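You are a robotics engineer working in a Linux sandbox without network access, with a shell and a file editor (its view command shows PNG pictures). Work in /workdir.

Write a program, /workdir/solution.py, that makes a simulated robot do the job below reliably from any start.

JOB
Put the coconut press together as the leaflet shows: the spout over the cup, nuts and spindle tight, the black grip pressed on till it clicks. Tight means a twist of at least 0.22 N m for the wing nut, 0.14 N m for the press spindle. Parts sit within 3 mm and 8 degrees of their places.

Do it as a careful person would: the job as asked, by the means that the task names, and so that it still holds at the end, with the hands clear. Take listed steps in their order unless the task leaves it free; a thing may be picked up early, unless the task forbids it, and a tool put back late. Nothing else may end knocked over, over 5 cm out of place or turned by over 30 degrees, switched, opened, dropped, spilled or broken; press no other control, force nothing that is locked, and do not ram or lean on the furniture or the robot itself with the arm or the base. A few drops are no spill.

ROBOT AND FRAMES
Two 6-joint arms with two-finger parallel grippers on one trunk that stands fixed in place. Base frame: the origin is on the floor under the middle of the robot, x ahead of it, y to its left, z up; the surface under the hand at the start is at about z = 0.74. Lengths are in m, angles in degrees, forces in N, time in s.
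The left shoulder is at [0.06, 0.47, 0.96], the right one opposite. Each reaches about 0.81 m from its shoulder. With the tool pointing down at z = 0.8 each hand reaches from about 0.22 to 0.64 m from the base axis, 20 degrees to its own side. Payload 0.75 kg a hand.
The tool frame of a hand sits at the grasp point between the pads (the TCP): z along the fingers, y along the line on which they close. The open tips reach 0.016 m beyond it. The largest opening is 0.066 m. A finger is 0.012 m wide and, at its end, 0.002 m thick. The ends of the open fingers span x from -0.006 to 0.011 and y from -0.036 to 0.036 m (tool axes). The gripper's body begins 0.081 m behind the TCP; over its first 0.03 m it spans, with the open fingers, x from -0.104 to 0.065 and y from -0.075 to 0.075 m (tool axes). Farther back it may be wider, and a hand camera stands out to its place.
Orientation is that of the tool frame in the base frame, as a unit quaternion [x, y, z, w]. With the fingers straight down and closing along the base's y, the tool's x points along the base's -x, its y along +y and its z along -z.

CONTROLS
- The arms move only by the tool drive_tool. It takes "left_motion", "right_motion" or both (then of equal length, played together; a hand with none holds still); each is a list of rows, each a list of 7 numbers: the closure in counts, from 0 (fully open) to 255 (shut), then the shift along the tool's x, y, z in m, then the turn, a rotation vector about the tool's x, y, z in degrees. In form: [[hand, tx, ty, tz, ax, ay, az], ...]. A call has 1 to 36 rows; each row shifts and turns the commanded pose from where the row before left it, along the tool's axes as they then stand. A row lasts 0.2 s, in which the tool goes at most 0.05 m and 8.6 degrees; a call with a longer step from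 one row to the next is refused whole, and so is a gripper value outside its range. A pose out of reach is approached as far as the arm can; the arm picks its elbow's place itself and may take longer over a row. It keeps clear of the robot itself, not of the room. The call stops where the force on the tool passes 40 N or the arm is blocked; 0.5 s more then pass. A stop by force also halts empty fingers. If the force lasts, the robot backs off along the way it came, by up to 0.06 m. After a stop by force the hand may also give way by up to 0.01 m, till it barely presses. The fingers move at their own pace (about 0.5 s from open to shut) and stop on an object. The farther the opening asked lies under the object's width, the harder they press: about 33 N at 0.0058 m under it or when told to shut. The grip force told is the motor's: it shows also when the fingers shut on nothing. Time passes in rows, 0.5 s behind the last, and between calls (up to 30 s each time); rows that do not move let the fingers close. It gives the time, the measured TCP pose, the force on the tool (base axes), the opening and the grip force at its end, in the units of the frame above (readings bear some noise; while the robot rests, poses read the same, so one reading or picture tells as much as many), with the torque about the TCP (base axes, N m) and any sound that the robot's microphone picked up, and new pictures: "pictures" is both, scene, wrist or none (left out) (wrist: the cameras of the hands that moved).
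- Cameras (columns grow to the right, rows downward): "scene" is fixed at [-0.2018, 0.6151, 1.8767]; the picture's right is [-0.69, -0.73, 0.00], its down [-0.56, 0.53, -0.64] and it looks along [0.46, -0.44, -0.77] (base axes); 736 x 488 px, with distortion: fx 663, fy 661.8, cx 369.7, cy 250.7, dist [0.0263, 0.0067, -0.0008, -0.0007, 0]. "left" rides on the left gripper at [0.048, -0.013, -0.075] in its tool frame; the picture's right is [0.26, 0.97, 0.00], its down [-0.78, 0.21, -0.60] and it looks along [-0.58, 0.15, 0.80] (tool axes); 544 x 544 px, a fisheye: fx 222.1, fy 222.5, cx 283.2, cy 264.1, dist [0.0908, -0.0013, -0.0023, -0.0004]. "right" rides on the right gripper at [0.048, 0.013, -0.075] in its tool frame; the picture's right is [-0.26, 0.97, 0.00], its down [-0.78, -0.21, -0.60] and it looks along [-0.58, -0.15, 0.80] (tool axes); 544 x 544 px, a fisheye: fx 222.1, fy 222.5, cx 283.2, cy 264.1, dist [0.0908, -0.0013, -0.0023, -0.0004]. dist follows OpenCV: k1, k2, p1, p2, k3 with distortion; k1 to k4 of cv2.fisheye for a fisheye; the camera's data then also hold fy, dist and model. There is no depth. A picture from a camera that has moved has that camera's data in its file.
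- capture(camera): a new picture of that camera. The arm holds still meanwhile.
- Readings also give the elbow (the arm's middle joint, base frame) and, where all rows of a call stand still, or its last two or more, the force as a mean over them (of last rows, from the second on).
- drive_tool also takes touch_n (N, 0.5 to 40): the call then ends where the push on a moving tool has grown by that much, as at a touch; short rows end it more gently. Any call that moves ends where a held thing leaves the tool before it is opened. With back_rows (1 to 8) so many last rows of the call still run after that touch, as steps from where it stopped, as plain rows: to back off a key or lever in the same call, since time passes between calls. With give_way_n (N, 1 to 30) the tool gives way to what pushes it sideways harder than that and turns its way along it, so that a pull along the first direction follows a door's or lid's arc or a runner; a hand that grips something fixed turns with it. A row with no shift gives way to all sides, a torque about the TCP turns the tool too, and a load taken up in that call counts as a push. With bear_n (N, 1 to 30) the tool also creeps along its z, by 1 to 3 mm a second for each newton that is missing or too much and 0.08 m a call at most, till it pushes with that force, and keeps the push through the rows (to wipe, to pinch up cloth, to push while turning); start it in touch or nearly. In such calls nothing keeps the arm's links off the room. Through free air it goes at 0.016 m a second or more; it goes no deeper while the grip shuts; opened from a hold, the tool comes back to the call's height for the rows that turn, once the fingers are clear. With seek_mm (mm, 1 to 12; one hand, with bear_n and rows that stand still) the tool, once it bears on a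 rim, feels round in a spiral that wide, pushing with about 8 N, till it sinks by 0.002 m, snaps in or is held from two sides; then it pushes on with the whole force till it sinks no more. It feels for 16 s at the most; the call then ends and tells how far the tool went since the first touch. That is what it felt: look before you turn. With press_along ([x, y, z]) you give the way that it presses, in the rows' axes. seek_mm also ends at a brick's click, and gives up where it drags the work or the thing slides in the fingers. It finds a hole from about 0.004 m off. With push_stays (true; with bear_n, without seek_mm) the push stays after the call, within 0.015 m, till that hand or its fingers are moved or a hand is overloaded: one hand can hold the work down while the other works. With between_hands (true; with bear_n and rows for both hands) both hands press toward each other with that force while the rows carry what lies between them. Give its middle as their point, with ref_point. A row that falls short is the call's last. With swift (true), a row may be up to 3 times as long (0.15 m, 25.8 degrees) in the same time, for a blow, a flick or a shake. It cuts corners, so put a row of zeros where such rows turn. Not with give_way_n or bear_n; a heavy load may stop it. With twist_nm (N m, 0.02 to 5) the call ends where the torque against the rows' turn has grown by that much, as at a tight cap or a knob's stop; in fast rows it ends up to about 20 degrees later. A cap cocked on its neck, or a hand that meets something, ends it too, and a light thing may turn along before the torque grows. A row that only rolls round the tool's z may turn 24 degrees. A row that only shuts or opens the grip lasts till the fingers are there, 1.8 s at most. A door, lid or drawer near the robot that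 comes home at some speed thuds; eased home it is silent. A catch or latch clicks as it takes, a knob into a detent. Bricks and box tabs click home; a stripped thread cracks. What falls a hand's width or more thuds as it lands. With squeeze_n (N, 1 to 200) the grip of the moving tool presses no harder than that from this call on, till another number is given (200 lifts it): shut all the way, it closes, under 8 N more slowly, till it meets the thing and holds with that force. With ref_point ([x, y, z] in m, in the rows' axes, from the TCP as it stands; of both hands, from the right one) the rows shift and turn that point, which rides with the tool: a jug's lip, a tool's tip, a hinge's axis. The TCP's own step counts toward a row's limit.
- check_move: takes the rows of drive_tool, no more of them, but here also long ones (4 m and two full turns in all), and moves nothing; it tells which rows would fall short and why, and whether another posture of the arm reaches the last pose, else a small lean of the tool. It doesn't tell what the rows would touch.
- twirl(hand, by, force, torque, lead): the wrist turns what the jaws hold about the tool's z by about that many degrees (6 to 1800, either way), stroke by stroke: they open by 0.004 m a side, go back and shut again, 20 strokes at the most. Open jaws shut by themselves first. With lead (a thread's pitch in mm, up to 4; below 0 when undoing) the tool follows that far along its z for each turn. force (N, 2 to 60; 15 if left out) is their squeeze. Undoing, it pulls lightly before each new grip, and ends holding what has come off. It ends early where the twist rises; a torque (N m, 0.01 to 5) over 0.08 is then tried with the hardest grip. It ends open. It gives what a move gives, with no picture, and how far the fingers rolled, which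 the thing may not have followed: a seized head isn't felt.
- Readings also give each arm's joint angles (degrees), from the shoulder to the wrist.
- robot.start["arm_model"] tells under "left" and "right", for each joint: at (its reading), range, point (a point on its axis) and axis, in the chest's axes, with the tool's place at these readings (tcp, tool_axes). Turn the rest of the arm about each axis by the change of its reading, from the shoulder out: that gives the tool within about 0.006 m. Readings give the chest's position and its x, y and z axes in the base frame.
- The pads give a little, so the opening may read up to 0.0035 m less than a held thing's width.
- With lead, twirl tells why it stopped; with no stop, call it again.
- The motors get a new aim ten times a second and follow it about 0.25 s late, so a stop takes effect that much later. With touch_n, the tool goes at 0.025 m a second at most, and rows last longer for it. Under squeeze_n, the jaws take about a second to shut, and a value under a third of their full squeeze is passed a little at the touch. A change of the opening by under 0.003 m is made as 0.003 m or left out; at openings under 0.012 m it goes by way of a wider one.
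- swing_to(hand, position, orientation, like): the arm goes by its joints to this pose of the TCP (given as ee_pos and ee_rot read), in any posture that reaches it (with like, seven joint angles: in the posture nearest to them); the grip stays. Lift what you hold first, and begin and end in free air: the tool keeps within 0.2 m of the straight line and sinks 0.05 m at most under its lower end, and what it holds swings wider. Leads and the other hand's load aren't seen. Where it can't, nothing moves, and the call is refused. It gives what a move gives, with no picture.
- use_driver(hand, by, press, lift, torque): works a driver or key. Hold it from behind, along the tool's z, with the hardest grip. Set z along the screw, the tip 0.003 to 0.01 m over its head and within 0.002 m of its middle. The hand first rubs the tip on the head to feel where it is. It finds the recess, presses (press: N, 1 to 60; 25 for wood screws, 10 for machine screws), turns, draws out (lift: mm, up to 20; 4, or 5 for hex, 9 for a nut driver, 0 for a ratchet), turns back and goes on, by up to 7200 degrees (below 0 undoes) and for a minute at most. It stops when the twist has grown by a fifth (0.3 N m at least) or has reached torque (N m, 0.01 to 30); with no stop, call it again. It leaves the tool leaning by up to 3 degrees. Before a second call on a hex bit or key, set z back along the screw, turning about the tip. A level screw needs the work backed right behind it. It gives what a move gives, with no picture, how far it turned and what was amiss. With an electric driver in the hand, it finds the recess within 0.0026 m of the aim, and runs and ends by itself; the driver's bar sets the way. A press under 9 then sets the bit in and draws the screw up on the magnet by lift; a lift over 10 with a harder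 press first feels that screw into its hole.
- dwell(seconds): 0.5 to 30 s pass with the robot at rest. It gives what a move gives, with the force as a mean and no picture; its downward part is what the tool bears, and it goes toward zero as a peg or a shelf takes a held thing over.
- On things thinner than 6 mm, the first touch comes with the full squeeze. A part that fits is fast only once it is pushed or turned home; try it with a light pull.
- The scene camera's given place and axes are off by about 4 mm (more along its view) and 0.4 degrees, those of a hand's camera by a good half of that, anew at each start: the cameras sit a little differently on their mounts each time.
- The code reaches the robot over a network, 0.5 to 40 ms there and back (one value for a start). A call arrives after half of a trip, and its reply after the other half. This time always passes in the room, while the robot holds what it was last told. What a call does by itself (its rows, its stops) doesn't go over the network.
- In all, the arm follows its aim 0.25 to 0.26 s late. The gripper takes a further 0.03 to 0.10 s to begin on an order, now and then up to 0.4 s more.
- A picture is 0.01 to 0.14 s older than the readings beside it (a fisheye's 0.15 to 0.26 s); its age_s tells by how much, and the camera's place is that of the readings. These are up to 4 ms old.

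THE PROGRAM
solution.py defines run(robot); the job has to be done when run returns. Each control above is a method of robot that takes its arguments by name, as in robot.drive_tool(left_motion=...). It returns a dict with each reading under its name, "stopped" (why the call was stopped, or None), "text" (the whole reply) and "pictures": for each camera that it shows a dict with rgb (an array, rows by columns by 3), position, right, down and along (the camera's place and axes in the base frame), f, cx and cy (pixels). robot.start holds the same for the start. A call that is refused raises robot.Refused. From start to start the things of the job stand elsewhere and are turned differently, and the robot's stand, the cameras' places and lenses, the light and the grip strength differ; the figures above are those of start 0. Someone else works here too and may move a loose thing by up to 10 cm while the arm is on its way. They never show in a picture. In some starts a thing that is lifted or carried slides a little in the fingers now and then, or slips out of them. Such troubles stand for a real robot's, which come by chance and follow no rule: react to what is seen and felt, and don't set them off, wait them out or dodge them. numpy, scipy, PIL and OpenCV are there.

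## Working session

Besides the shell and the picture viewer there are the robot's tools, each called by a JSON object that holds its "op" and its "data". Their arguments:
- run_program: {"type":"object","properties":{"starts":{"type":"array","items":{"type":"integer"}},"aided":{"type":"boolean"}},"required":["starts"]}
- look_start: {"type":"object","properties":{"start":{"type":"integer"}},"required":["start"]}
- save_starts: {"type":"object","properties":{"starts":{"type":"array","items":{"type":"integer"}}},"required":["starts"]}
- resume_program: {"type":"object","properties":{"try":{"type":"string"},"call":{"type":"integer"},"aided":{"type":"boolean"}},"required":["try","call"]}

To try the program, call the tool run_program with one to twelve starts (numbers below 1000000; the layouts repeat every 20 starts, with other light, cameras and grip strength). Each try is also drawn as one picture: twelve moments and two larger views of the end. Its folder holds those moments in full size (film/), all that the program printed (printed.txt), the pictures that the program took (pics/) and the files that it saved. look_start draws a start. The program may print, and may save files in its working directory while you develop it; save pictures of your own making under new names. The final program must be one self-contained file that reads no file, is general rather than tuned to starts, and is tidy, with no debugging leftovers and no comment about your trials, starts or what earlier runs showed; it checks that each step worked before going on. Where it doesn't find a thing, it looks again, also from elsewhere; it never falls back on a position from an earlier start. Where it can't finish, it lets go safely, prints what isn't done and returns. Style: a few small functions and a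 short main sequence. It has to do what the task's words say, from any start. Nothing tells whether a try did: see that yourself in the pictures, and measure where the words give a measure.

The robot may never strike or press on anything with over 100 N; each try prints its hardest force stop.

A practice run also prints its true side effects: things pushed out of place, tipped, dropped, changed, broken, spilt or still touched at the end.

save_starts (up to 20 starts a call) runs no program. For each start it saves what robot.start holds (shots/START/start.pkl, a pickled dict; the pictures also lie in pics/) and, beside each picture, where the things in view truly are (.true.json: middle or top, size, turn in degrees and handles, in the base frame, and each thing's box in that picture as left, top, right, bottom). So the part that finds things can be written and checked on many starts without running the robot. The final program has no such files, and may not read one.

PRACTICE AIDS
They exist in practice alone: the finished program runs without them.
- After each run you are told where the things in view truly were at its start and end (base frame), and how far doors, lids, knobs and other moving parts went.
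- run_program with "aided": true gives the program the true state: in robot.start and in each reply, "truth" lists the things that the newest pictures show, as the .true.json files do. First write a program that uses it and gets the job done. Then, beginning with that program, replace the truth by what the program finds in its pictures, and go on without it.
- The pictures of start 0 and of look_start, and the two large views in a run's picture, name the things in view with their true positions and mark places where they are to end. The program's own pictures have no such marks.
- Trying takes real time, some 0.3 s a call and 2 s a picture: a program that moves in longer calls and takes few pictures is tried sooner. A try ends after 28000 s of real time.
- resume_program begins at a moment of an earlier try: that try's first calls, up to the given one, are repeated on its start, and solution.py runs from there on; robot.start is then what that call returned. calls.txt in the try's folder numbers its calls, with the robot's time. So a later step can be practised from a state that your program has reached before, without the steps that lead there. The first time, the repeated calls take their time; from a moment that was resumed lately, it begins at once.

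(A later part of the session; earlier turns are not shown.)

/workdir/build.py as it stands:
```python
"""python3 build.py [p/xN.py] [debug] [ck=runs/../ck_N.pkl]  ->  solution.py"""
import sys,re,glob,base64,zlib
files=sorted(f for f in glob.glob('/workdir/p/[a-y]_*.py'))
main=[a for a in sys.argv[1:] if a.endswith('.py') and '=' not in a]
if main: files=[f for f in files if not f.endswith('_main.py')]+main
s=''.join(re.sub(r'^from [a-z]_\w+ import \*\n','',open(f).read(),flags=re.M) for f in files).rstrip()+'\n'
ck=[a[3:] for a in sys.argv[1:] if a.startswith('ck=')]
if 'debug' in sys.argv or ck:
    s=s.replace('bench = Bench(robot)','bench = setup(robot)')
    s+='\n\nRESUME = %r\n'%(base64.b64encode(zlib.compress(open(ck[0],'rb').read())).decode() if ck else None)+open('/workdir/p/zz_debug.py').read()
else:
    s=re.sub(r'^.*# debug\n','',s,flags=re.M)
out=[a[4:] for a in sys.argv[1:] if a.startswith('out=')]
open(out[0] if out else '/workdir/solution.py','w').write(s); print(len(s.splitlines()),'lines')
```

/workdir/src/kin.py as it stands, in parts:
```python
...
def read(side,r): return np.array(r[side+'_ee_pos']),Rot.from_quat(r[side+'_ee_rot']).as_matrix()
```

```bash
cd /workdir && cat p/g_frame.py p/h_place.py
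```

```text
from f_bench import *
# ---------------------------------------------------------------- drawing the frame within reach

GYRATION = 0.088
CORNERS = np.array([0.1 + 0.09j, 0.1 - 0.09j, -0.1 + 0.09j, -0.1 - 0.09j])
FEET = 0.8 * CORNERS
POSTS = np.array([-POST + 0.03j, POST + 0.03j])


def on_table(T):
    """A level pose as a complex place and a yaw."""
    return complex(*T[:2, 3]), yaw_of(T)


def free_strip(bench):
    """The table between the trays: its right and left sides, and its far end."""
    left, right = (apply(bench.trays[arm], tray_shape(ANY).tubes[0][0]) for arm in (bench.left, bench.right))
    far = max(left[:, 0].max(), right[:, 0].max())
    return right[right[:, 0] < 0.5, 1].max() + 0.003, left[left[:, 0] < 0.5, 1].min() - 0.003, far


def crowding(strip, place, yaw):
    """How much the frame at these poses comes too near the trays or the leaflet."""
    (low, high, far), corners = strip, place[..., None] + np.exp(1j * yaw)[..., None] * CORNERS
    excess = [(low + 0.015 - corners.imag.min(-1)) / 0.005, (corners.imag.max(-1) + 0.015 - high) / 0.005,
              (corners.real.max(-1) + 0.01 - far) / 0.01]
    return np.sum(np.maximum(0, excess) ** 2, 0)


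def overhang(bench, place, yaw):
    """How much the frame's feet come too near the table's edge."""
    feet = place[..., None] + np.exp(1j * yaw)[..., None] * FEET
    return (np.maximum(0, bench.edge + 0.01 - feet.real.min(-1)) / 0.005) ** 2


def awkwardness(bench, place, yaw):
    """How ill the frame stands for the right arm to reach over its posts and for the left one to load it."""
    left, right = (complex(*arm.shoulder[:2]) for arm in (bench.left, bench.right))
    posts = place[..., None] + np.exp(1j * yaw)[..., None] * POSTS
    excess = [(abs(posts - right).max(-1) - 0.51) / 0.012, (abs(posts.mean(-1) - left) - 0.57) / 0.03,
              (abs(wrapped(yaw - 167 * DEG)) - 15 * DEG) / (5 * DEG), (0.32 - place.real) / 0.01]
    return np.sum(np.maximum(0, excess) ** 2, 0) + overhang(bench, place, yaw)


def dragged(place, yaw, post, step):
    """Where the frame gets to when a post is pulled by a step, both given in the frame's axes."""
    spin = (np.conj(post) * step).imag / (GYRATION ** 2 + abs(post) ** 2)
    return place + np.exp(1j * (yaw + spin / 2)) * (step - 1j * spin * post) * np.sinc(spin / 2 / np.pi), yaw + spin


def next_pull(bench, leeway):
    """The post and the step that begin the best pair of pulls, or None where the frame stands well enough."""
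    strip, (place, yaw) = free_strip(bench), map(np.array, on_table(bench.frame.pose()))
    x, y, yaws = np.meshgrid(np.arange(0.32, 0.4, 0.005), np.arange(*strip[:2], 0.003), np.radians(np.arange(150, 186, 3)))
    costs = awkwardness(bench, x + 1j * y, yaws) + crowding(strip, x + 1j * y, yaws)
    if awkwardness(bench, place, yaw) < 1.5 * costs.min() + leeway:
        return None
    best = np.argmin(costs + abs(wrapped(yaws - yaw)))
    steps = np.outer([0.008, 0.016, 0.03, 0.045, 0.06, 0.08], np.exp(1j * np.radians(np.arange(0, 360, 15))))
    post, step = (grid.ravel() for grid in np.meshgrid(POSTS, steps))
    cost = 0.0
    for weight in (0.5, 1):
        way = [dragged(place[..., None], yaw[..., None], post, share * step) for share in (0, 0.5, 1)]
        reach = np.max([abs(p + np.exp(1j * a) * post - complex(*bench.right.shoulder[:2])) for p, a in way], 0)
        place, yaw = way[-1]
        left = np.hypot(abs(place - (x + 1j * y).flat[best]), 0.15 * wrapped(yaw - yaws.flat[best]))
        risk = sum(crowding(strip, *at) + overhang(bench, *at) for at in way[1:])
        cost = (np.array(cost)[..., None] + weight * left + 0.003 * risk
                + 0.02 * (np.maximum(0, reach - 0.66) / 0.03) ** 2 + (reach > 0.73))
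    first = np.argmin(cost.min(1))
    return post[first], step[first]


def hold_on_post(bench, post, step):
    """The tool's poses along a pull, with the post held in the way that is easiest for the right arm."""
    arm, (place, yaw) = bench.right, on_table(bench.frame.pose())
    way = [dragged(place, yaw, post, share * step) for share in np.linspace(0, 1, int(abs(step) / 0.002) + 1)]
    frames = [flat(p.real, p.imag, TABLE, a) for p, a in way]
    others = apply(frames[0], bench.frame.skin[abs(bench.frame.skin[:, 0] - post.real) > 0.02])

    def cost(hold):
        first, last = frames[0] @ hold, frames[-1] @ hold
        along = abs(hold[:2, 1] @ [step.real, step.imag]) / abs(step)
        return hardship(arm, [raised(first, 0.105), first], 0.04, others) + strain(arm, last) + strain(arm, raised(last, 0.105)) - 3 * along

    hold = min((pointing((post.real, post.imag, 0.13), facing, lean * DEG) @ pose(-0.004 * X)
                for facing in np.radians(np.arange(0, 360, 10)) for lean in (33, 42, 52)), key=cost)
    print("   hold lean %.0f cost %.1f" % (tilt_of(hold) / DEG, cost(hold)))  # debug
    if cost(hold) > 1000:
        raise Trouble("the frame's posts are out of reach")
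    return hold, frames


def pull_frame(bench, post, step):
    """Takes a post and pulls it by about the step; the hand ends over the post."""
    arm, frame = bench.right, bench.frame
    hold, frames = hold_on_post(bench, post, step)
    arm.open_to(0.045)
    travel(arm, raised(frame.pose() @ hold, 0.105), 0.975)
    frame.loosen(standing(2, 1))
    if not bench.look(arm).sees(frame):
        return
    arm.move(frame.pose() @ hold, 0.02)
    arm.settle(frame.pose() @ hold, 0.002, 0.003)
    arm.shut()
    report(bench, arm, "holds", frame.pose() @ hold)  # debug
    slack, start, begun = arm.aim - arm.q, frame.pose(), arm.pose()
    if arm.gap > 0.005:
        path = [start @ inv(frames[0]) @ T @ inv(start) @ begun for T in frames]
        arm.preload(slack + arm.spring(arm.q, 9 * unit(path[1][:3, 3] - path[0][:3, 3])))
        for _ in range(15):
            nearest = int(np.argmin([norm(T[:3, 3] - arm.pose()[:3, 3]) for T in path]))
            report(bench, arm, "  at %d/%d" % (nearest, len(path)), path[nearest])  # debug
            if nearest >= len(path) - 3 or arm.glide(path[min(nearest + 8, len(path) - 1)], 0.015):
                break
        arm.preload(slack)
    moved = start[:3, :3].T @ (arm.pose() - begun)[:3, 3]
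    spin = dragged(*on_table(start), post, complex(*moved[:2]))[1] - yaw_of(start)
    place, yaw = dragged(*on_table(start), post, complex(*moved[:2]) * np.exp(-0.5j * spin))
    frame.put(None, flat(place.real, place.imag, TABLE, yaw), standing(6, 4))
    report(bench, arm, "relaxed")  # debug
    arm.open_to(0.045)
    arm.move(drawn_in(arm, at_height(arm.pose(), 0.975)), 0.025)


def draw_frame_near(bench):
    """Pulls the heavy frame by its posts till both arms can work on it."""
    for done in range(25):
        pull = next_pull(bench, 2.5 + max(0, done - 12))
        print("PULL", pull and np.round(np.array(pull) * 1e3), np.array(free_strip(bench)) * 1e3)  # debug
        if pull is None:
            return
        pull_frame(bench, *pull)
        if not bench.look(bench.right).sees(bench.frame):
            bench.find_frame(bench.right, bench.frame.pose()[:2, 3])
        report(bench, bench.right, "after pull")  # debug
    raise Trouble("the frame does not come within reach")
from g_frame import *
# ---------------------------------------------------------------- picking and placing

def level(T):
    return flat(*T[:3, 3], yaw_of(T))


def seat_of(bench, part):
    """Where the part belongs."""
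    return flat(*(part.base.pose()[:3, 3] + bench.frame.pose()[:3, :3] @ part.place), yaw_of(bench.frame.pose()))


def way_to_grip(grasp):
    return [backed(grasp, 0.075), backed(grasp, 0.035), grasp]


def way_to_seat(bench, part, tool):
    """Tool poses from beside the frame to over the seat, and the last one at the seat."""
    frame, over = bench.frame.pose(), raised(tool, max(part.entry, part.ready.depth) + 0.012)
    aside = 0.03 - 0.16 * bench.outward(part.arm) - apply(inv(frame), tool[:3, 3])[1]
    return [at_height(pose(frame[:3, 1] * aside) @ over, max(0.93, over[2, 3] + 0.005)), over, raised(tool, part.drop)]


def easiest(arm, ways, gap, points):
    """The least hardship among ways, and which of them has it."""
    costs = [hardship(arm, way, gap, points) for way in ways]
    return min(costs), int(np.argmin(costs))


class Errand:
    """The easiest way to fetch a part: which way round it is taken, the tool's pose on it, the fingers' opening, its turn in its seat."""

    def __init__(self, bench, part):
        arm, points, seat = part.arm, bench.obstacles(but=part), seat_of(bench, part)
        takes, puts = [T @ part.shape.stance for T in turns(part.lie.period)], turns(part.period * part.keyed)
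        options = []
        for grip in part.lie.grips:
            putting, j = easiest(arm, [way_to_seat(bench, part, seat @ T @ grip) for T in puts], part.width + 0.01, points)
            for opening, narrowness in ((part.width + 0.024, 0), (part.width + 0.01, 8)):
                if putting + narrowness < min([option[0] for option in options], default=np.inf):
                    taking, i = easiest(arm, [way_to_grip(level(part.pose()) @ T @ grip) for T in takes], opening, points)
                    options.append((putting + taking + narrowness, takes[i], grip, min(OPEN, opening), puts[j]))
        cost, self.take, self.grip, self.opening, self.turned = min(options, key=lambda option: option[0], default=[np.inf] * 5)
        if cost > 1000:
            raise Trouble(f"the {part.name} cannot be brought to its place")
        print("   grip cost %.1f lean %.0f open %.0f" % (cost, tilt_of(self.grip) / DEG, self.opening * 1e3), arm.reading_for(part.pose() @ self.take @ self.grip) / DEG, arm.reading_for(seat @ self.turned @ self.grip) / DEG)  # debug


def holds(part):
    return max(part.width - 0.004, 0.0005) < part.arm.gap < part.width + 0.006


def see_frame(bench, look):
    return look.tracks(bench.frame, standing(1, 0.3), standing(10, 4), 0.35)


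def see_held(part, look):
    """Sees how the part lies in the fingers, where it may have slid."""
    slide = np.array([1, 0.3, 1, 0.3, 1, 0.3])
    if not (holds(part) and look.tracks(part, spread(0.8, 1.5) * slide, spread(5, 12) * slide, 0.3, part.ready.pinch)):
        raise Trouble(f"the {part.name} is not in the hand as it should be")


def pick(bench, part, errand):
    """Takes the part up."""
    arm, grip = part.arm, errand.take @ errand.grip
    arm.open_to(errand.opening)
    bench.go(arm, way_to_grip(level(part.pose()) @ grip)[0])
    for stage, unsure in ((1, standing(6, 4)), (2, standing(1, 1))):
        part.loosen(unsure)
        if not bench.look(arm).sees(part, 0.4):
            part.forget()
            raise Trouble(f"the {part.name} is no longer where it was")
        goal = way_to_grip(level(part.pose()) @ grip)[stage]
        if stage == 2:
            arm.settle(backed(goal, 0.025))
        arm.move(goal, 0.015)
    arm.settle(goal, 0.001, 0.001)
    arm.shut()
    report(bench, arm, "shut", goal)  # debug
    if part.parent is None:
        part.source = level(part.pose()) @ errand.take
    part.lay(part.ready, arm, inv(arm.pose()) @ part.pose() @ errand.take, spread(0.5, 1))
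    part.loosen(np.array([0.5, 1.5, 1, 2, 2, 3]) * spread(1, 1), part.ready.pinch)
    if holds(part):
        arm.move(raised(arm.pose(), 0.04), 0.012)
    see_held(part, bench.look(arm))


def look_at_work(bench, part):
    """Sees the frame, the held part and what it goes on in one picture."""
    look = bench.look(part.arm)
    see_held(part, look)
    seen = see_frame(bench, look)
    if part.base is not bench.frame:
        seen |= look.sees(part.base)
    return seen


def tool_for(bench, part, turned, height):
    """The tool's pose that has the held part this high over its seat."""
    return raised(seat_of(bench, part) @ turned, height) @ inv(part.local())


def off_seat(bench, part):
    return part.pose()[:3, 3] - seat_of(bench, part)[:3, 3]


def bring(bench, part, turned):
    """Carries the held part to over its seat."""
    arm = part.arm
    beside = way_to_seat(bench, part, tool_for(bench, part, turned, 0))[0]
    bench.go(arm, beside, beside[2, 3])
    look_at_work(bench, part)
    arm.move(way_to_seat(bench, part, tool_for(bench, part, turned, 0))[1], 0.02)


def hover(bench, part, turned):
    """Sets the held part just over the mouth of its seat."""
    arm = part.arm
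    if not look_at_work(bench, part):
        raise Trouble("the frame is no longer where it was")
    arm.move(tool_for(bench, part, turned, part.entry + 0.004), 0.01)
    look_at_work(bench, part)
    arm.settle(tool_for(bench, part, turned, part.entry + 0.003), 0.0006, 0.0015, part.local()[:3, 3], 0.35 if part.keyed else 2)
    print("   hover", off_seat(bench, part) * 1e3, "tilt %.1f" % (tilt_of(part.pose()) / DEG))  # debug


def sink(bench, part, turned, height, push=6):
    """Feels the held part down toward a height over its seat, pushing about so hard at most."""
    arm, balked = part.arm, 0
    free = np.clip(arm.force()[2], -2, 2)
    for _ in range(30):
        left, pushing = off_seat(bench, part)[2] - height, arm.force()[2] > free + push
        print("      sink", off_seat(bench, part) * 1e3, arm.force())  # debug
        balked += pushing
        if left < 0.001 or balked > 3:
            return
        arm.inch(tool_for(bench, part, turned, height + left), part.local()[:3, 3], 0 if pushing else -min(left, 0.0025))


def is_down(bench, part, height):
    """Whether a new picture shows the held part upright at this height over its seat."""
    look_at_work(bench, part)
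    print("   down to %.1f:" % (height * 1e3), off_seat(bench, part) * 1e3, "tilt %.1f" % (tilt_of(part.pose()) / DEG), _truth_of(part))  # debug
    return off_seat(bench, part)[2] < height + min(0.003, (part.entry - height) / 2) and tilt_of(part.pose()) < 4 * DEG


def insert(bench, part, turned):
    """Brings the held part from over its seat down to where it is let go or made fast."""
    arm, entered = part.arm, max(part.drop, part.entry - 0.007)
    for _ in range(4):
        hover(bench, part, turned)
        sink(bench, part, turned, entered)
        if is_down(bench, part, entered):
            if entered == part.drop:
                return
            if off_seat(bench, part)[2] > part.drop + 0.008:
                arm.glide(tool_for(bench, part, turned, part.drop + 0.004), 0.006, touch_n=12)
            sink(bench, part, turned, part.drop)
            if is_down(bench, part, part.drop):
                return
        print("   RETRY insert")  # debug
        arm.move(raised(arm.pose(), part.entry + 0.012 - off_seat(bench, part)[2]), 0.008)
    raise Trouble(f"the {part.name} does not go into its place")


def is_seated(bench, part):
    off, askew = off_seat(bench, part), part.keyed and abs(wrapped(yaw_of(part.local()), part.period)) > 6 * DEG
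    print("   left at", off * 1e3, "tilt %.1f" % (tilt_of(part.pose()) / DEG), _truth_of(part))  # debug
    return not askew and norm(off[:2]) < 0.003 and off[2] < 0.003 and tilt_of(part.pose()) < max(6 * DEG, 0.003 / part.radius)


def withdraw(bench, part):
    """Lifts the open hand off a part and goes aside; tells whether the part was seen, and whether in its place."""
    arm, frame, seen, seated = part.arm, bench.frame, False, False
    beside, over, _ = way_to_seat(bench, part, raised(arm.pose(), -part.drop))
    for shift in (0.005 * Z, 0.02 * Z, 0.02 * (Z + unit((beside - over)[:3, 3]))):
        arm.move(drawn_in(arm, pose(shift) @ over), 0.012)
        look = bench.look(arm)
        see_frame(bench, look)
        if look.tracks(part, spread(1, 0.5), np.array([0.003, 0.003, 0.005, 0.1, 0.1, 0.1]), 0.3):
            seen, seated = True, is_seated(bench, part)
        if seated:
            height = (inv(frame.pose()) @ seat_of(bench, part))[2, 3]
            part.put(frame, at_height(level(part.local()), height), standing(0.7, 1))
            break
    arm.move(drawn_in(arm, beside), 0.02)
    return seen, seated


def let_go(bench, part, turned, height=0.0):
    """Opens the hand, which should leave the part that high over its seat, and checks that it is seated."""
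    part.arm.open_to(min(OPEN, part.width + 0.012))
    part.put(bench.frame, inv(bench.frame.pose()) @ raised(seat_of(bench, part), height) @ turned, spread(1, 1))
    seen, seated = withdraw(bench, part)
    if not (seen or part.fast):
        part.forget()
    if not seated:
        raise Trouble(f"the {part.name} does not sit in its place")


def free_hand(bench, part):
    """Ends a failed errand: what the hand still holds is put back where it was taken from."""
    arm = part.arm
    if part.parent is arm and holds(part):
        arm.move(raised(arm.pose(), max(0.02, part.entry + 0.015 - off_seat(bench, part)[2]) * (arm.pose()[2, 3] < HIGH)), 0.01)
        goal = part.source @ inv(part.local())
        bench.go(arm, raised(goal, 0.04))
        arm.settle(raised(goal, 0.03))
        arm.glide(goal, 0.005, touch_n=8)
    arm.open_to(min(OPEN, max(arm.gap, part.width + 0.012)))
    arm.move(drawn_in(arm, backed(arm.pose(), 0.04)), 0.012)
    if part.parent is arm:
        part.forget()


def mount(bench, part, finish):
    """Fetches a part, inserts it and finishes with it; starts over where it is moved or slips away."""
    print("PART", part.name)  # debug
    for _ in range(5):
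        if part.rest is None:
            bench.survey(part.arm, part)
        errand = Errand(bench, part)
        try:
            pick(bench, part, errand)
            bring(bench, part, errand.turned)
            checkpoint(bench, part.name + " brought")  # debug
            insert(bench, part, errand.turned)
            finish(bench, part, errand.turned)
            checkpoint(bench, part.name)  # debug
            return
        except Trouble as trouble:
            if part.fast:
                raise
            print(f"Starting over: {trouble}")
            free_hand(bench, part)
            if part.source is not None:
                bench.find_frame(part.arm, bench.frame.pose()[:2, 3])
    raise Trouble(f"the {part.name} could not be put in its place")
```

```bash
cd /workdir && cat p/i_screw.py p/y_main.py p/zz_debug.py p/x15.py p/x14.py; cat show.sh mkck.py
```

```text
from h_place import *
# ---------------------------------------------------------------- screwing and pressing

def stroke(arm, aim):
    """Turns the wrist forward, by small steps where that gets hard; tells whether the twist has reached aim."""
    for _ in range(6):
        if arm.q[5] < 115 * DEG and arm.roll(min(120 * DEG - arm.q[5], 200 * DEG), 6, twist_nm=0.08):
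            twists = [0.0]
            while len(twists) < 20 and arm.q[5] < 160 * DEG and not arm.roll(2 * DEG):
                twists.append(arm.twist())
                print("      j5 %.1f lag %.1f Tz %.2f gap %.1f" % (arm.q[5] / DEG, (arm.aim - arm.q)[5] / DEG, arm.twist(), arm.gap * 1e3), arm.force())  # debug
                if np.mean(twists[-2:]) >= aim:
                    return True
    return False


def see_on_thread(bench, part, height):
    """Opens the hand and sees how the part stands on its thread, about that high over its seat."""
    seat = inv(bench.frame.pose()) @ seat_of(bench, part)
    part.arm.open_to(part.width + 0.013)
    part.put(bench.frame, raised(seat, height), standing(0.2, 8) + np.r_[0.0007 * Z, 0, 0, 0])
    look = bench.look(part.arm)
    see_frame(bench, look)
    return look.sees_turned(part, 0.35)


def take_again(part):
    """Turns the open hand back as far as it may, centres it on the part and takes hold."""
    arm = part.arm
    goal = min((level(part.pose()) @ T @ part.turning_grip for T in turns(part.period)),
               key=lambda T: (arm.reading_for(T)[5] + 155 * DEG) % (2 * np.pi))
    arm.roll(arm.reading_for(goal)[5] - arm.q[5])
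    arm.settle(goal, 0.001, 0.002, (0, 0, 0.008), 10)
    if part.fork:
        arm.open_to(part.fork)
    else:
        arm.shut()


def screw_tight(bench, part, turned):
    """Starts a part on its thread and turns it, stroke by stroke, till it is down and tight."""
    arm, missed = part.arm, 0
    sink(bench, part, turned, 0, 4)
    if tilt_of(arm.pose()) > 20 * DEG:
        let_go(bench, part, turned, part.drop)
    for _ in range(25):
        height, start = off_seat(bench, part)[2], arm.q[5]
        report(bench, arm, "begins j5 %.0f" % (start / DEG))  # debug
        tight = stroke(arm, part.twist)
        report(bench, arm, "stroke tight %s j5 %.0f" % (tight, arm.q[5] / DEG))  # debug
        seen = see_on_thread(bench, part, max(0, height - part.pitch * (arm.q[5] - start) / (2 * np.pi)))
        print("   height %.1f yaw %.0f" % (off_seat(bench, part)[2] * 1e3, yaw_of(part.pose()) / DEG), _truth_of(part))  # debug
        missed = 0 if seen else missed + 1
        part.fast |= seen and off_seat(bench, part)[2] < part.drop / 2
        if missed > 1 and not part.fast:
            part.forget()
            raise Trouble(f"the {part.name} is no longer on its thread")
        if tight and off_seat(bench, part)[2] < 0.003:
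            withdraw(bench, part)
            return
        take_again(part)
    raise Trouble(f"the {part.name} does not get tight")


def press_home(bench, part, turned):
    """Pushes a part onto its seat, harder and harder, till it clicks."""
    arm = part.arm
    for _ in range(3):
        sink(bench, part, turned, -0.003, 4)
        slack, arm.heard = arm.aim - arm.q, ""
        for push in range(2, 26, 2):
            arm.preload(slack + arm.spring(arm.q, -push * Z))
            arm.drive([np.zeros(6)] * 3)
            report(bench, arm, "push %d" % push)  # debug
            part.fast = "snap" in arm.heard or "click" in arm.heard
            if part.fast or arm.force()[2] > 33 or arm.reply["stopped"]:
                break
        arm.preload(slack)
        if part.fast:
            return let_go(bench, part, turned)
        arm.move(raised(arm.pose(), part.entry + 0.01), 0.008)
        insert(bench, part, turned)
    raise Trouble(f"the {part.name} does not click")


from i_screw import *
# ---------------------------------------------------------------- the job

def set_up_frame(bench):
    for arm in (bench.left, bench.right):
        arm.move(drawn_in(arm, at_height(arm.pose(), HIGH + 0.01)))
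    bench.find_tray(bench.left)
    bench.find_frame(bench.right)
    bench.find_tray(bench.right)
    bench.find_edge(bench.right)
    draw_frame_near(bench)
    checkpoint(bench, "drawn")  # debug


def load_press(bench):
    bench.park(bench.right)
    bench.find_frame(bench.left, bench.frame.pose()[:2, 3])
    bench.survey(bench.left)
    for part in (bench.cup, bench.strainer, bench.pan, bench.basket, bench.plunger):
        mount(bench, part, let_go)


def mount_bar(bench):
    bench.park(bench.left)
    bench.survey(bench.right)
    for part in (*bench.spacers, bench.bar, *bench.washers):
        mount(bench, part, let_go)


def tighten_nuts(bench):
    for nut in bench.nuts:
        mount(bench, nut, screw_tight)


def mount_spindle(bench):
    mount(bench, bench.spindle, screw_tight)
    mount(bench, bench.star, press_home)


def clear_hands(bench):
    for arm in (bench.left, bench.right):
        try:
            arm.open_to(min(OPEN, arm.gap + 0.012))
            bench.park(arm)
        except Trouble as trouble:
            print(f"The {arm.side} hand is not parked: {trouble}")


def run(robot):
    bench = Bench(robot)
    steps = [(set_up_frame, "frame"), (load_press, "cup, strainer, drip pan, basket, plunger"),
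             (mount_bar, "spacers, cross bar, washers"), (tighten_nuts, "wing nuts"), (mount_spindle, "spindle, star grip")]
    try:
        while steps:
            steps[0][0](bench)
            steps.pop(0)
        print("The press is put together.")
    except (Trouble, robot.Refused) as trouble:
        print(f"Stopped: {trouble}. Not finished: {'; '.join(name for _, name in steps)}.")
    clear_hands(bench)
import pickle as _pickle, time as _time, traceback as _tb, base64 as _b64, zlib as _zlib
np.set_printoptions(suppress=True, precision=2, linewidth=220)
LOG, TRUTH = [], {}
_print, _OUT = print, []
_LOUD = ("Starting over", "Stopped", "The press", "The left", "The right", "calls", "JUDGE")


def print(*a, **k):
    text = " ".join(str(x) for x in a)
    _OUT.append(text)
    if text.startswith(_LOUD):
        _print(text[:300])


def _light(r):
    return {k: ({c: {a: b for a, b in p.items() if a != "rgb"} for c, p in v.items()} if k == "pictures" else v) for k, v in r.items()}


class Spy:
    def __init__(self, robot):
        self._r, self.start, self.Refused, self.n = robot, robot.start, robot.Refused, 0
        if RESUME:
            self.ck = _pickle.loads(_zlib.decompress(_b64.b64decode(RESUME)))
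            self.start, self.n = self.ck["start"], self.ck["n"]

    def __getattr__(self, name):
        def call(**kw):
            r = getattr(self._r, name)(**kw)
            self.n += 1
            LOG.append(dict(n=self.n, tool=name, kw=kw, reply=_light(r)))
            if r.get("truth"):
                TRUTH["now"] = r["truth"]
            extra = [l for l in r["text"].splitlines() if not l.startswith(("time", "left_", "right_", "chest", "left joints", "right joints", "truth", "pic", "stops so far", "stopped in"))]
            if r.get("stopped") or extra:
                print("   #%d %s: %s %s" % (self.n, name, r.get("stopped"), " / ".join(extra)[:400]))
            return r
        return call


def _all(bench):
    return [bench.frame] + bench.parts + [bench.left.camera, bench.right.camera]


def _state(bench):
    owners = _all(bench) + [bench.left, bench.right, None]
    B = bench.frame.belief
    return dict(n=SPY.n, start=_light(SPY.start), x=B.x.copy(), P=B.P.copy(), edge=bench.edge, trays={a.side: T for a, T in bench.trays.items()},
                fixtures=[np.float32(p) for p in bench.fixtures], lies=[p.lies.index(getattr(p, "lie", p.ready)) for p in bench.parts], last=[p.last_place for p in bench.parts],
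                sources=[getattr(p, "source", None) for p in bench.parts], things=[(owners.index(t.parent), t.rest) for t in _all(bench)],
                arms=[(a.aim.copy(), a.lag.copy(), a.closure, _light(a.reply)) for a in (bench.left, bench.right)])


def checkpoint(bench, name):
    print("CHECKPOINT", name, SPY.n, "t=%.0f" % max(bench.left.reply["time"], bench.right.reply["time"]))
    _pickle.dump(_state(bench), open("ck_%d.pkl" % SPY.n, "wb"))


def restore(bench, ck):
    owners = _all(bench) + [bench.left, bench.right, None]
    bench.frame.belief.x, bench.frame.belief.P = ck["x"].copy(), ck["P"].copy()
    bench.trays = {getattr(bench, s): T for s, T in ck["trays"].items()}
    bench.edge = ck.get("edge", 0.232)
    for t, (p, rest) in zip(_all(bench), ck["things"]):
        t.parent, t.rest = owners[p], rest
    for a, (aim, lag, closure, reply) in zip((bench.left, bench.right), ck["arms"]):
        a.take_in(reply)
        a.aim, a.lag, a.closure = aim, lag, closure
    for p, src in zip(bench.parts, ck.get("sources", [])):
        p.source = src
    bench.fixtures = list(ck.get("fixtures", []))
    for p, i, last in zip(bench.parts, ck.get("lies", [0] * 14), ck.get("last", [None] * 14)):
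        p.lie, p.shape, p.skin, p.last_place = p.lies[i], p.lies[i].shape, p.lies[i].skin, last


def setup(robot):
    bench = Bench(robot)
    if RESUME:
        restore(bench, SPY.ck)
    return bench


_plain_look = Bench.look


def _look(self, arm):
    look = _plain_look(self, arm)
    ck = _state(self)
    LOG[-1]["state"] = dict(ck, start=None, P=ck["P"].astype(np.float64))
    return look


Bench.look = _look
_plain_sees = Look.sees


def _vs_truth(thing):
    T, key = thing.pose(), thing.name.split()[-1]
    same = [t for t in TRUTH.get("now", []) if key in t["name"] and "tray" not in t["name"]]
    if not same:
        return ""
    t = min(same, key=lambda t: norm(np.array(t["centre"][:2]) - T[:2, 3]))
    c = np.array([*t["centre"][:2], t["foot_top_z"][0]])
    return "| err %s tilt %.1f true %s" % (((T[:3, 3] - c) * 1e3).round(1), tilt_of(T) / DEG, t["tilt"])


def _sees(self, thing, *a, **k):
    before = thing.pose()
    ok = _plain_sees(self, thing, *a, **k)
    print("     #%d sees %s %s %.2f/%.2f" % (SPY.n, thing.name, ok, self.fit.score, self.fit.shown), "moved", (thing.pose()[:3, 3] - before[:3, 3]) * 1e3,
          "own", thing.belief.x[thing.own] / spread(1, 1), _vs_truth(thing))
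    return ok


Look.sees = _sees


def report(bench, arm, tag, goal=None):
    r, F = arm.reply, bench.frame.pose()
    s = "#%d %s: frame %s %.1f | tcp %s gap %.1f F %s T %s aim-q %s" % (SPY.n, tag, F[:2, 3] * 1e3, yaw_of(F) / DEG, arm.pose()[:3, 3] * 1e3, arm.gap * 1e3,
        np.array(r[arm.side + "_ft_force"]), np.array(r[arm.side + "_wrist_torque"]), (arm.aim - arm.q) / DEG)
    if goal is not None:
        s += " miss %s %s" % ((arm.pose()[:3, 3] - goal[:3, 3]) * 1e3, between(goal, arm.pose())[3:] / DEG)
    print(s)


_plain_run = run


def run(robot):
    global SPY
    SPY, t = Spy(robot), _time.process_time()
    try:
        _plain_run(SPY)
    except Exception:
        print(_tb.format_exc())
        _print(_tb.format_exc()[-400:])
    finally:
        try:
            TRUTH["end"] = SPY.capture(camera="scene").get("truth")
        except Exception:
            pass
        print("calls", SPY.n, "cpu %.0f" % (_time.process_time() - t))
        _pickle.dump((_light(SPY.start), LOG), open("log.pkl", "wb"))
        open("debug.txt", "w").write("\n".join(_OUT) + "\n")


def _truth_of(thing):
    T, key = thing.pose(), thing.name.split()[-1]
    same = [t for t in TRUTH.get("now", []) if key in t["name"] and "tray" not in t["name"]]
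    if same:
        t = min(same, key=lambda t: norm(np.array(t["centre"][:2]) - T[:2, 3]))
        return "TRUE", t["centre"], t["yaw"], t["tilt"], t["foot_top_z"]
from i_screw import *


def run(robot):
    bench = Bench(robot)
    bench.fixtures = [apply(T, tray_shape(ANY).tubes[0][0]) for T in bench.trays.values()]
    for part in (bench.basket, bench.plunger):
        mount(bench, part, let_go)
from i_screw import *


def true_of(name, near):
    key = name.split()[-1]
    same = [t for t in TRUTH.get("now", []) if key in t["name"] and "tray" not in t["name"]]
    return min(same, key=lambda t: norm(np.array(t["centre"][:2]) - near[:2])) if same else None


def run(robot):
    bench = Bench(robot)
    rng = np.random.default_rng(int(abs(robot.start["left_ee_pos"][1]) * 1e4))
    for arm in (bench.left, bench.right):
        arm.move(drawn_in(arm, at_height(arm.pose(), HIGH + 0.01)))
    bench.find_tray(bench.left)
    bench.find_frame(bench.right)
    bench.find_tray(bench.right)
    orders = {bench.right: [bench.star, bench.nuts[0], bench.nuts[1], *bench.washers, bench.bar, bench.spindle, *bench.spacers],
              bench.left: [bench.cup, bench.strainer, bench.pan, bench.plunger, bench.basket]}
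    for arm, parts in orders.items():
        bench.survey(arm)
        for part in parts:
            try:
                if part.rest is None:
                    continue
                points = bench.obstacles(but=part)
                grips = [T @ g for g in part.grips[:2] for T in turns(part.period)]
                grip = grips[easiest(arm, [way_to_grip(level(part.pose()) @ g) for g in grips], part.width + 0.024, points)[1]]
                pick(bench, part, grip)
                up, tip = rng.uniform(0.02, 0.08), rng.uniform(-6, 6)
                arm.move(raised(arm.pose(), up) @ pose(rng.normal(size=3) * [0.005, 0.005, 0], turn(Y * tip * DEG)))
                near = part.pose()[:3, 3]
                arm.open_to(min(OPEN, part.width + 0.006))
                arm.drive([np.zeros(6)] * 8)
                part.forget()
                arm.open_to(OPEN)
                bench.go(arm, overview(arm, bench.trays[arm][:2, 3], 0.31, 0), 0.96)
                bench.look(arm)
                t = true_of(part.name, near)
                print("JUDGE", SPY.n, part.name, "fall %.0f tip %.0f" % ((near[2] - part.foot) * 1e3, tip), (np.array(t["centre"]) - near)[:2] * 1e3, t["centre"], t["yaw"], t["tilt"], t["foot_top_z"])
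                if t["tilt"] > 5:
                    for swivel in (0, 70):
                        bench.go(arm, overview(arm, t["centre"], 0.19, swivel * DEG), 0.9)
                        bench.look(arm)
            except (Trouble, TypeError) as trouble:
                print("JUDGE", part.name, trouble)
                arm.open_to(OPEN)
                arm.move(drawn_in(arm, raised(arm.pose(), 0.05)))
        bench.park(arm)
#!/bin/bash
f=runs/$1/debug.txt; [ -f $f ] || f=runs/$1/printed.txt
sed 's/own \[[^]]*\]//; s/aim-q \[[^]]*\]//; s/frame \[[^]]*\] [0-9.-]* |//; s/  */ /g' $f | cut -c1-${2:-170}
"""python3 mkck.py run n -> tmp/ck.pkl (state at the picture of call n)"""
import sys,pickle
s,L=pickle.load(open(f'/workdir/runs/{sys.argv[1]}/log.pkl','rb'))
have=[e['n'] for e in L if 'state' in e]
if len(sys.argv)<3: print(have); sys.exit()
e=[e for e in L if e['n']==int(sys.argv[2])][0]
pickle.dump(dict(e['state'],start=s),open('/workdir/tmp/ck.pkl','wb')); print('ok',e['state']['n'])
```

```bash
cd /workdir && python3 build.py debug && python3 -c "import ast;ast.parse(open('solution.py').read())" && cat tmp/ed.py tmp/v.py && cat off.py | head -60
```

```text
1841 lines
def sub(f,a,b,n=1):
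    s=open(f).read(); assert s.count(a)>=1,(f,a); assert n!=1 or s.count(a)==1,(f,a,s.count(a)); open(f,'w').write(s.replace(a,b))
def cut(f,a,b,new):
    s=open(f).read(); i=s.index(a); j=s.index(b,i) if b else len(s); open(f,'w').write(s[:i]+new+s[j:])
import sys
from dev import *
s,L,P=logpics(sys.argv[1]); ns=[int(a) for a in sys.argv[2:]]
ims=[]
for n in ns:
    im=np.array(Image.open(P[n]['file']).convert('RGB'))[:440]
    ims.append(label(np.ascontiguousarray(im),str(n)))
sheet(ims,min(len(ims),3),'tmp/a.png')
"""offline: from off import *; b,look=at('012_start12',417)"""
from dev import *
import os,subprocess
subprocess.run('python3 build.py p/x7.py debug out=tmp/sol.py',shell=True,stdout=subprocess.DEVNULL)
exec(open('/workdir/tmp/sol.py').read())
class _F:
    Refused=Exception; n=0
    def __init__(s,start): s.start=start
_cache={}
def at(run,n):
    global SPY
    if run not in _cache: _cache[run]=logpics(run)
    s,L,P=_cache[run]; e=P[n]; SPY=_F(s); SPY.n=n
    b=Bench(SPY); restore(b,e['state']); arm=getattr(b,e['side'])
    look=Look.__new__(Look); look.arm,look.camera,look.things,look.belief=arm,arm.camera,[b.frame]+b.parts,arm.belief
    look.view=View(dict(e['reply']['pictures'][e['side']],rgb=np.array(Image.open(e['file']).convert('RGB'))))
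    TRUTH['now']=e['reply'].get('truth') or []
    return b,look
def ov(look,things,scale=500,box=None,fingers=False):
    eye=inv(look.camera.pose()); items=[(t.shape,eye@t.pose()) for t in things]
    if fingers: return overlay(look.view,items+[(finger_outline(look.arm.gap),inv(look.camera.local()))],box=box,scale=scale)
    return overlay(look.view,items,box=box,scale=scale,others=[(finger_bulk(look.arm.gap),inv(look.camera.local()))])
print=_print
```

{"op": "run_program", "data": {"starts": [71,72,73], "aided": true}}

```text
start 71: the program ran to its end; ended at 1734 s after 941 calls; force stops 0; side effects: none; picture: runs/034_start71/film.png
truly, at the start (base frame, m): press frame middle [0.493, -0.069, 0.842], turned 110.0 degrees; milk cup middle [0.337, 0.193, 0.764], turned -86.0 degrees; milk strainer middle [0.34, 0.309, 0.755], turned -86.0 degrees; drip pan middle [0.506, 0.321, 0.757], turned -86.0 degrees; press basket middle [0.542, 0.199, 0.778], turned -86.0 degrees; plunger middle [0.44, 0.197, 0.762], turned -86.0 degrees; post spacer middle [0.501, -0.287, 0.763], turned -91.0 degrees; post spacer middle [0.5, -0.342, 0.763], turned -91.0 degrees; cross bar middle [0.575, -0.374, 0.75], turned -91.0 degrees; thick washer middle [0.431, -0.286, 0.757], turned -91.0 degrees; thick washer middle [0.43, -0.341, 0.757], turned -91.0 degrees; wing nut middle [0.356, -0.29, 0.754], turned -91.0 degrees; wing nut middle [0.355, -0.362, 0.754], turned -91.0 degrees; press spindle middle [0.499, -0.432, 0.776], turned -91.0 degrees; star grip middle [0.404, -0.441, 0.757], turned -91.0 degrees; fittings tray middle [0.465, -0.372, 0.755], turned -91.0 degrees
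truly, at the end (base frame, m): press frame middle [0.338, -0.039, 0.842], turned 164.0 degrees; milk strainer middle [0.353, 0.011, 0.792], turned -72.0 degrees; drip pan middle [0.333, -0.055, 0.819], turned 164.0 degrees; press basket middle [0.329, -0.067, 0.85], turned -87.0 degrees; plunger middle [0.329, -0.067, 0.882], turned 47.0 degrees; post spacer middle [0.402, -0.089, 0.895], turned -152.0 degrees; post spacer middle [0.258, -0.047, 0.895], turned -17.0 degrees; cross bar middle [0.329, -0.067, 0.922], turned 164.0 degrees; thick washer middle [0.257, -0.046, 0.931], turned -137.0 degrees; thick washer middle [0.401, -0.089, 0.931], turned -167.0 degrees; wing nut middle [0.258, -0.047, 0.944], turned -57.0 degrees; wing nut middle [0.402, -0.089, 0.944], turned -72.0 degrees; press spindle middle [0.329, -0.067, 0.934], turned -44.0 degrees; star grip middle [0.329, -0.067, 0.968], turned -105.0 degrees; fittings tray middle [0.462, -0.372, 0.755], turned -91.0 degrees; basket tray middle [0.438, 0.265, 0.748], turned -86.0 degrees
The press is put together.
calls 941 cpu 71

start 72: the program ran to its end; ended at 2065 s after 1107 calls; force stops 0; side effects: none; picture: runs/034_start72/film.png
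truly, at the start (base frame, m): press frame middle [0.436, -0.092, 0.842], turned 14.0 degrees; milk cup middle [0.34, 0.172, 0.764], turned -85.0 degrees; milk strainer middle [0.34, 0.288, 0.755], turned -85.0 degrees; drip pan middle [0.507, 0.303, 0.757], turned -85.0 degrees; press basket middle [0.545, 0.182, 0.778], turned -85.0 degrees; plunger middle [0.443, 0.178, 0.762], turned -85.0 degrees; post spacer middle [0.502, -0.312, 0.763], turned -90.0 degrees; post spacer middle [0.502, -0.367, 0.763], turned -90.0 degrees; cross bar middle [0.577, -0.397, 0.75], turned -90.0 degrees; thick washer middle [0.432, -0.313, 0.757], turned -90.0 degrees; thick washer middle [0.432, -0.368, 0.757], turned -90.0 degrees; wing nut middle [0.357, -0.318, 0.754], turned -90.0 degrees; wing nut middle [0.357, -0.39, 0.754], turned -90.0 degrees; press spindle middle [0.503, -0.457, 0.776], turned -90.0 degrees; star grip middle [0.408, -0.468, 0.757], turned -90.0 degrees; fittings tray middle [0.467, -0.398, 0.755], turned -90.0 degrees
truly, at the end (base frame, m): press frame middle [0.349, -0.058, 0.842], turned 172.0 degrees; milk strainer middle [0.357, -0.005, 0.792], turned -63.0 degrees; drip pan middle [0.332, -0.09, 0.819], turned -75.0 degrees; press basket middle [0.345, -0.087, 0.85], turned 179.0 degrees; plunger middle [0.345, -0.088, 0.882], turned 87.0 degrees; post spacer middle [0.42, -0.098, 0.895], turned -157.0 degrees; post spacer middle [0.271, -0.078, 0.895], turned -37.0 degrees; cross bar middle [0.345, -0.088, 0.922], turned 172.0 degrees; thick washer middle [0.271, -0.078, 0.931], turned 172.0 degrees; thick washer middle [0.419, -0.098, 0.931], turned -157.0 degrees; wing nut middle [0.271, -0.078, 0.944], turned -66.0 degrees; wing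 nut middle [0.42, -0.098, 0.944], turned -79.0 degrees; press spindle middle [0.345, -0.088, 0.934], turned -82.0 degrees; star grip middle [0.345, -0.088, 0.968], turned -38.0 degrees; fittings tray middle [0.465, -0.398, 0.755], turned -90.0 degrees; basket tray middle [0.439, 0.246, 0.748], turned -85.0 degrees
Starting over: the washer is not in the hand as it should be
Starting over: the washer is not in the hand as it should be
The press is put together.
calls 1107 cpu 86

start 73: the program ran to its end; ended at 1759 s after 910 calls; force stops 0; side effects: none; picture: runs/034_start73/film.png
truly, at the start (base frame, m): press frame middle [0.499, -0.081, 0.842], turned 62.0 degrees; milk cup middle [0.349, 0.184, 0.764], turned -83.0 degrees; milk strainer middle [0.345, 0.299, 0.755], turned -83.0 degrees; drip pan middle [0.51, 0.323, 0.757], turned -83.0 degrees; press basket middle [0.554, 0.203, 0.778], turned -83.0 degrees; plunger middle [0.452, 0.194, 0.762], turned -83.0 degrees; post spacer middle [0.49, -0.317, 0.763], turned -88.0 degrees; post spacer middle [0.492, -0.372, 0.763], turned -88.0 degrees; cross bar middle [0.568, -0.399, 0.75], turned -88.0 degrees; thick washer middle [0.42, -0.32, 0.757], turned -88.0 degrees; thick washer middle [0.422, -0.375, 0.757], turned -88.0 degrees; wing nut middle [0.345, -0.328, 0.754], turned -88.0 degrees; wing nut middle [0.348, -0.4, 0.754], turned -88.0 degrees; press spindle middle [0.496, -0.462, 0.776], turned -88.0 degrees; star grip middle [0.401, -0.476, 0.757], turned -88.0 degrees; fittings tray middle [0.458, -0.404, 0.755], turned -88.0 degrees
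truly, at the end (base frame, m): press frame middle [0.351, -0.039, 0.842], turned 150.0 degrees; milk cup middle [0.377, 0.007, 0.773], turned -67.0 degrees; milk strainer middle [0.377, 0.007, 0.792], turned -83.0 degrees; drip pan middle [0.342, -0.053, 0.819], turned 150.0 degrees; press basket middle [0.336, -0.065, 0.85], turned 173.0 degrees; plunger middle [0.336, -0.064, 0.882], turned 82.0 degrees; post spacer middle [0.401, -0.102, 0.895], turned -102.0 degrees; post spacer middle [0.271, -0.028, 0.895], turned -28.0 degrees; cross bar middle [0.337, -0.064, 0.922], turned 150.0 degrees; thick washer middle [0.401, -0.102, 0.931], turned -178.0 degrees; thick washer middle [0.271, -0.028, 0.931], turned 1.0 degrees; wing nut middle [0.271, -0.028, 0.944], turned -55.0 degrees; wing nut middle [0.401, -0.102, 0.944], turned -71.0 degrees; press spindle middle [0.337, -0.064, 0.934], turned -38.0 degrees; fittings tray middle [0.455, -0.404, 0.755], turned -88.0 degrees; basket tray middle [0.445, 0.262, 0.748], turned -83.0 degrees
The press is put together.
calls 910 cpu 72
```

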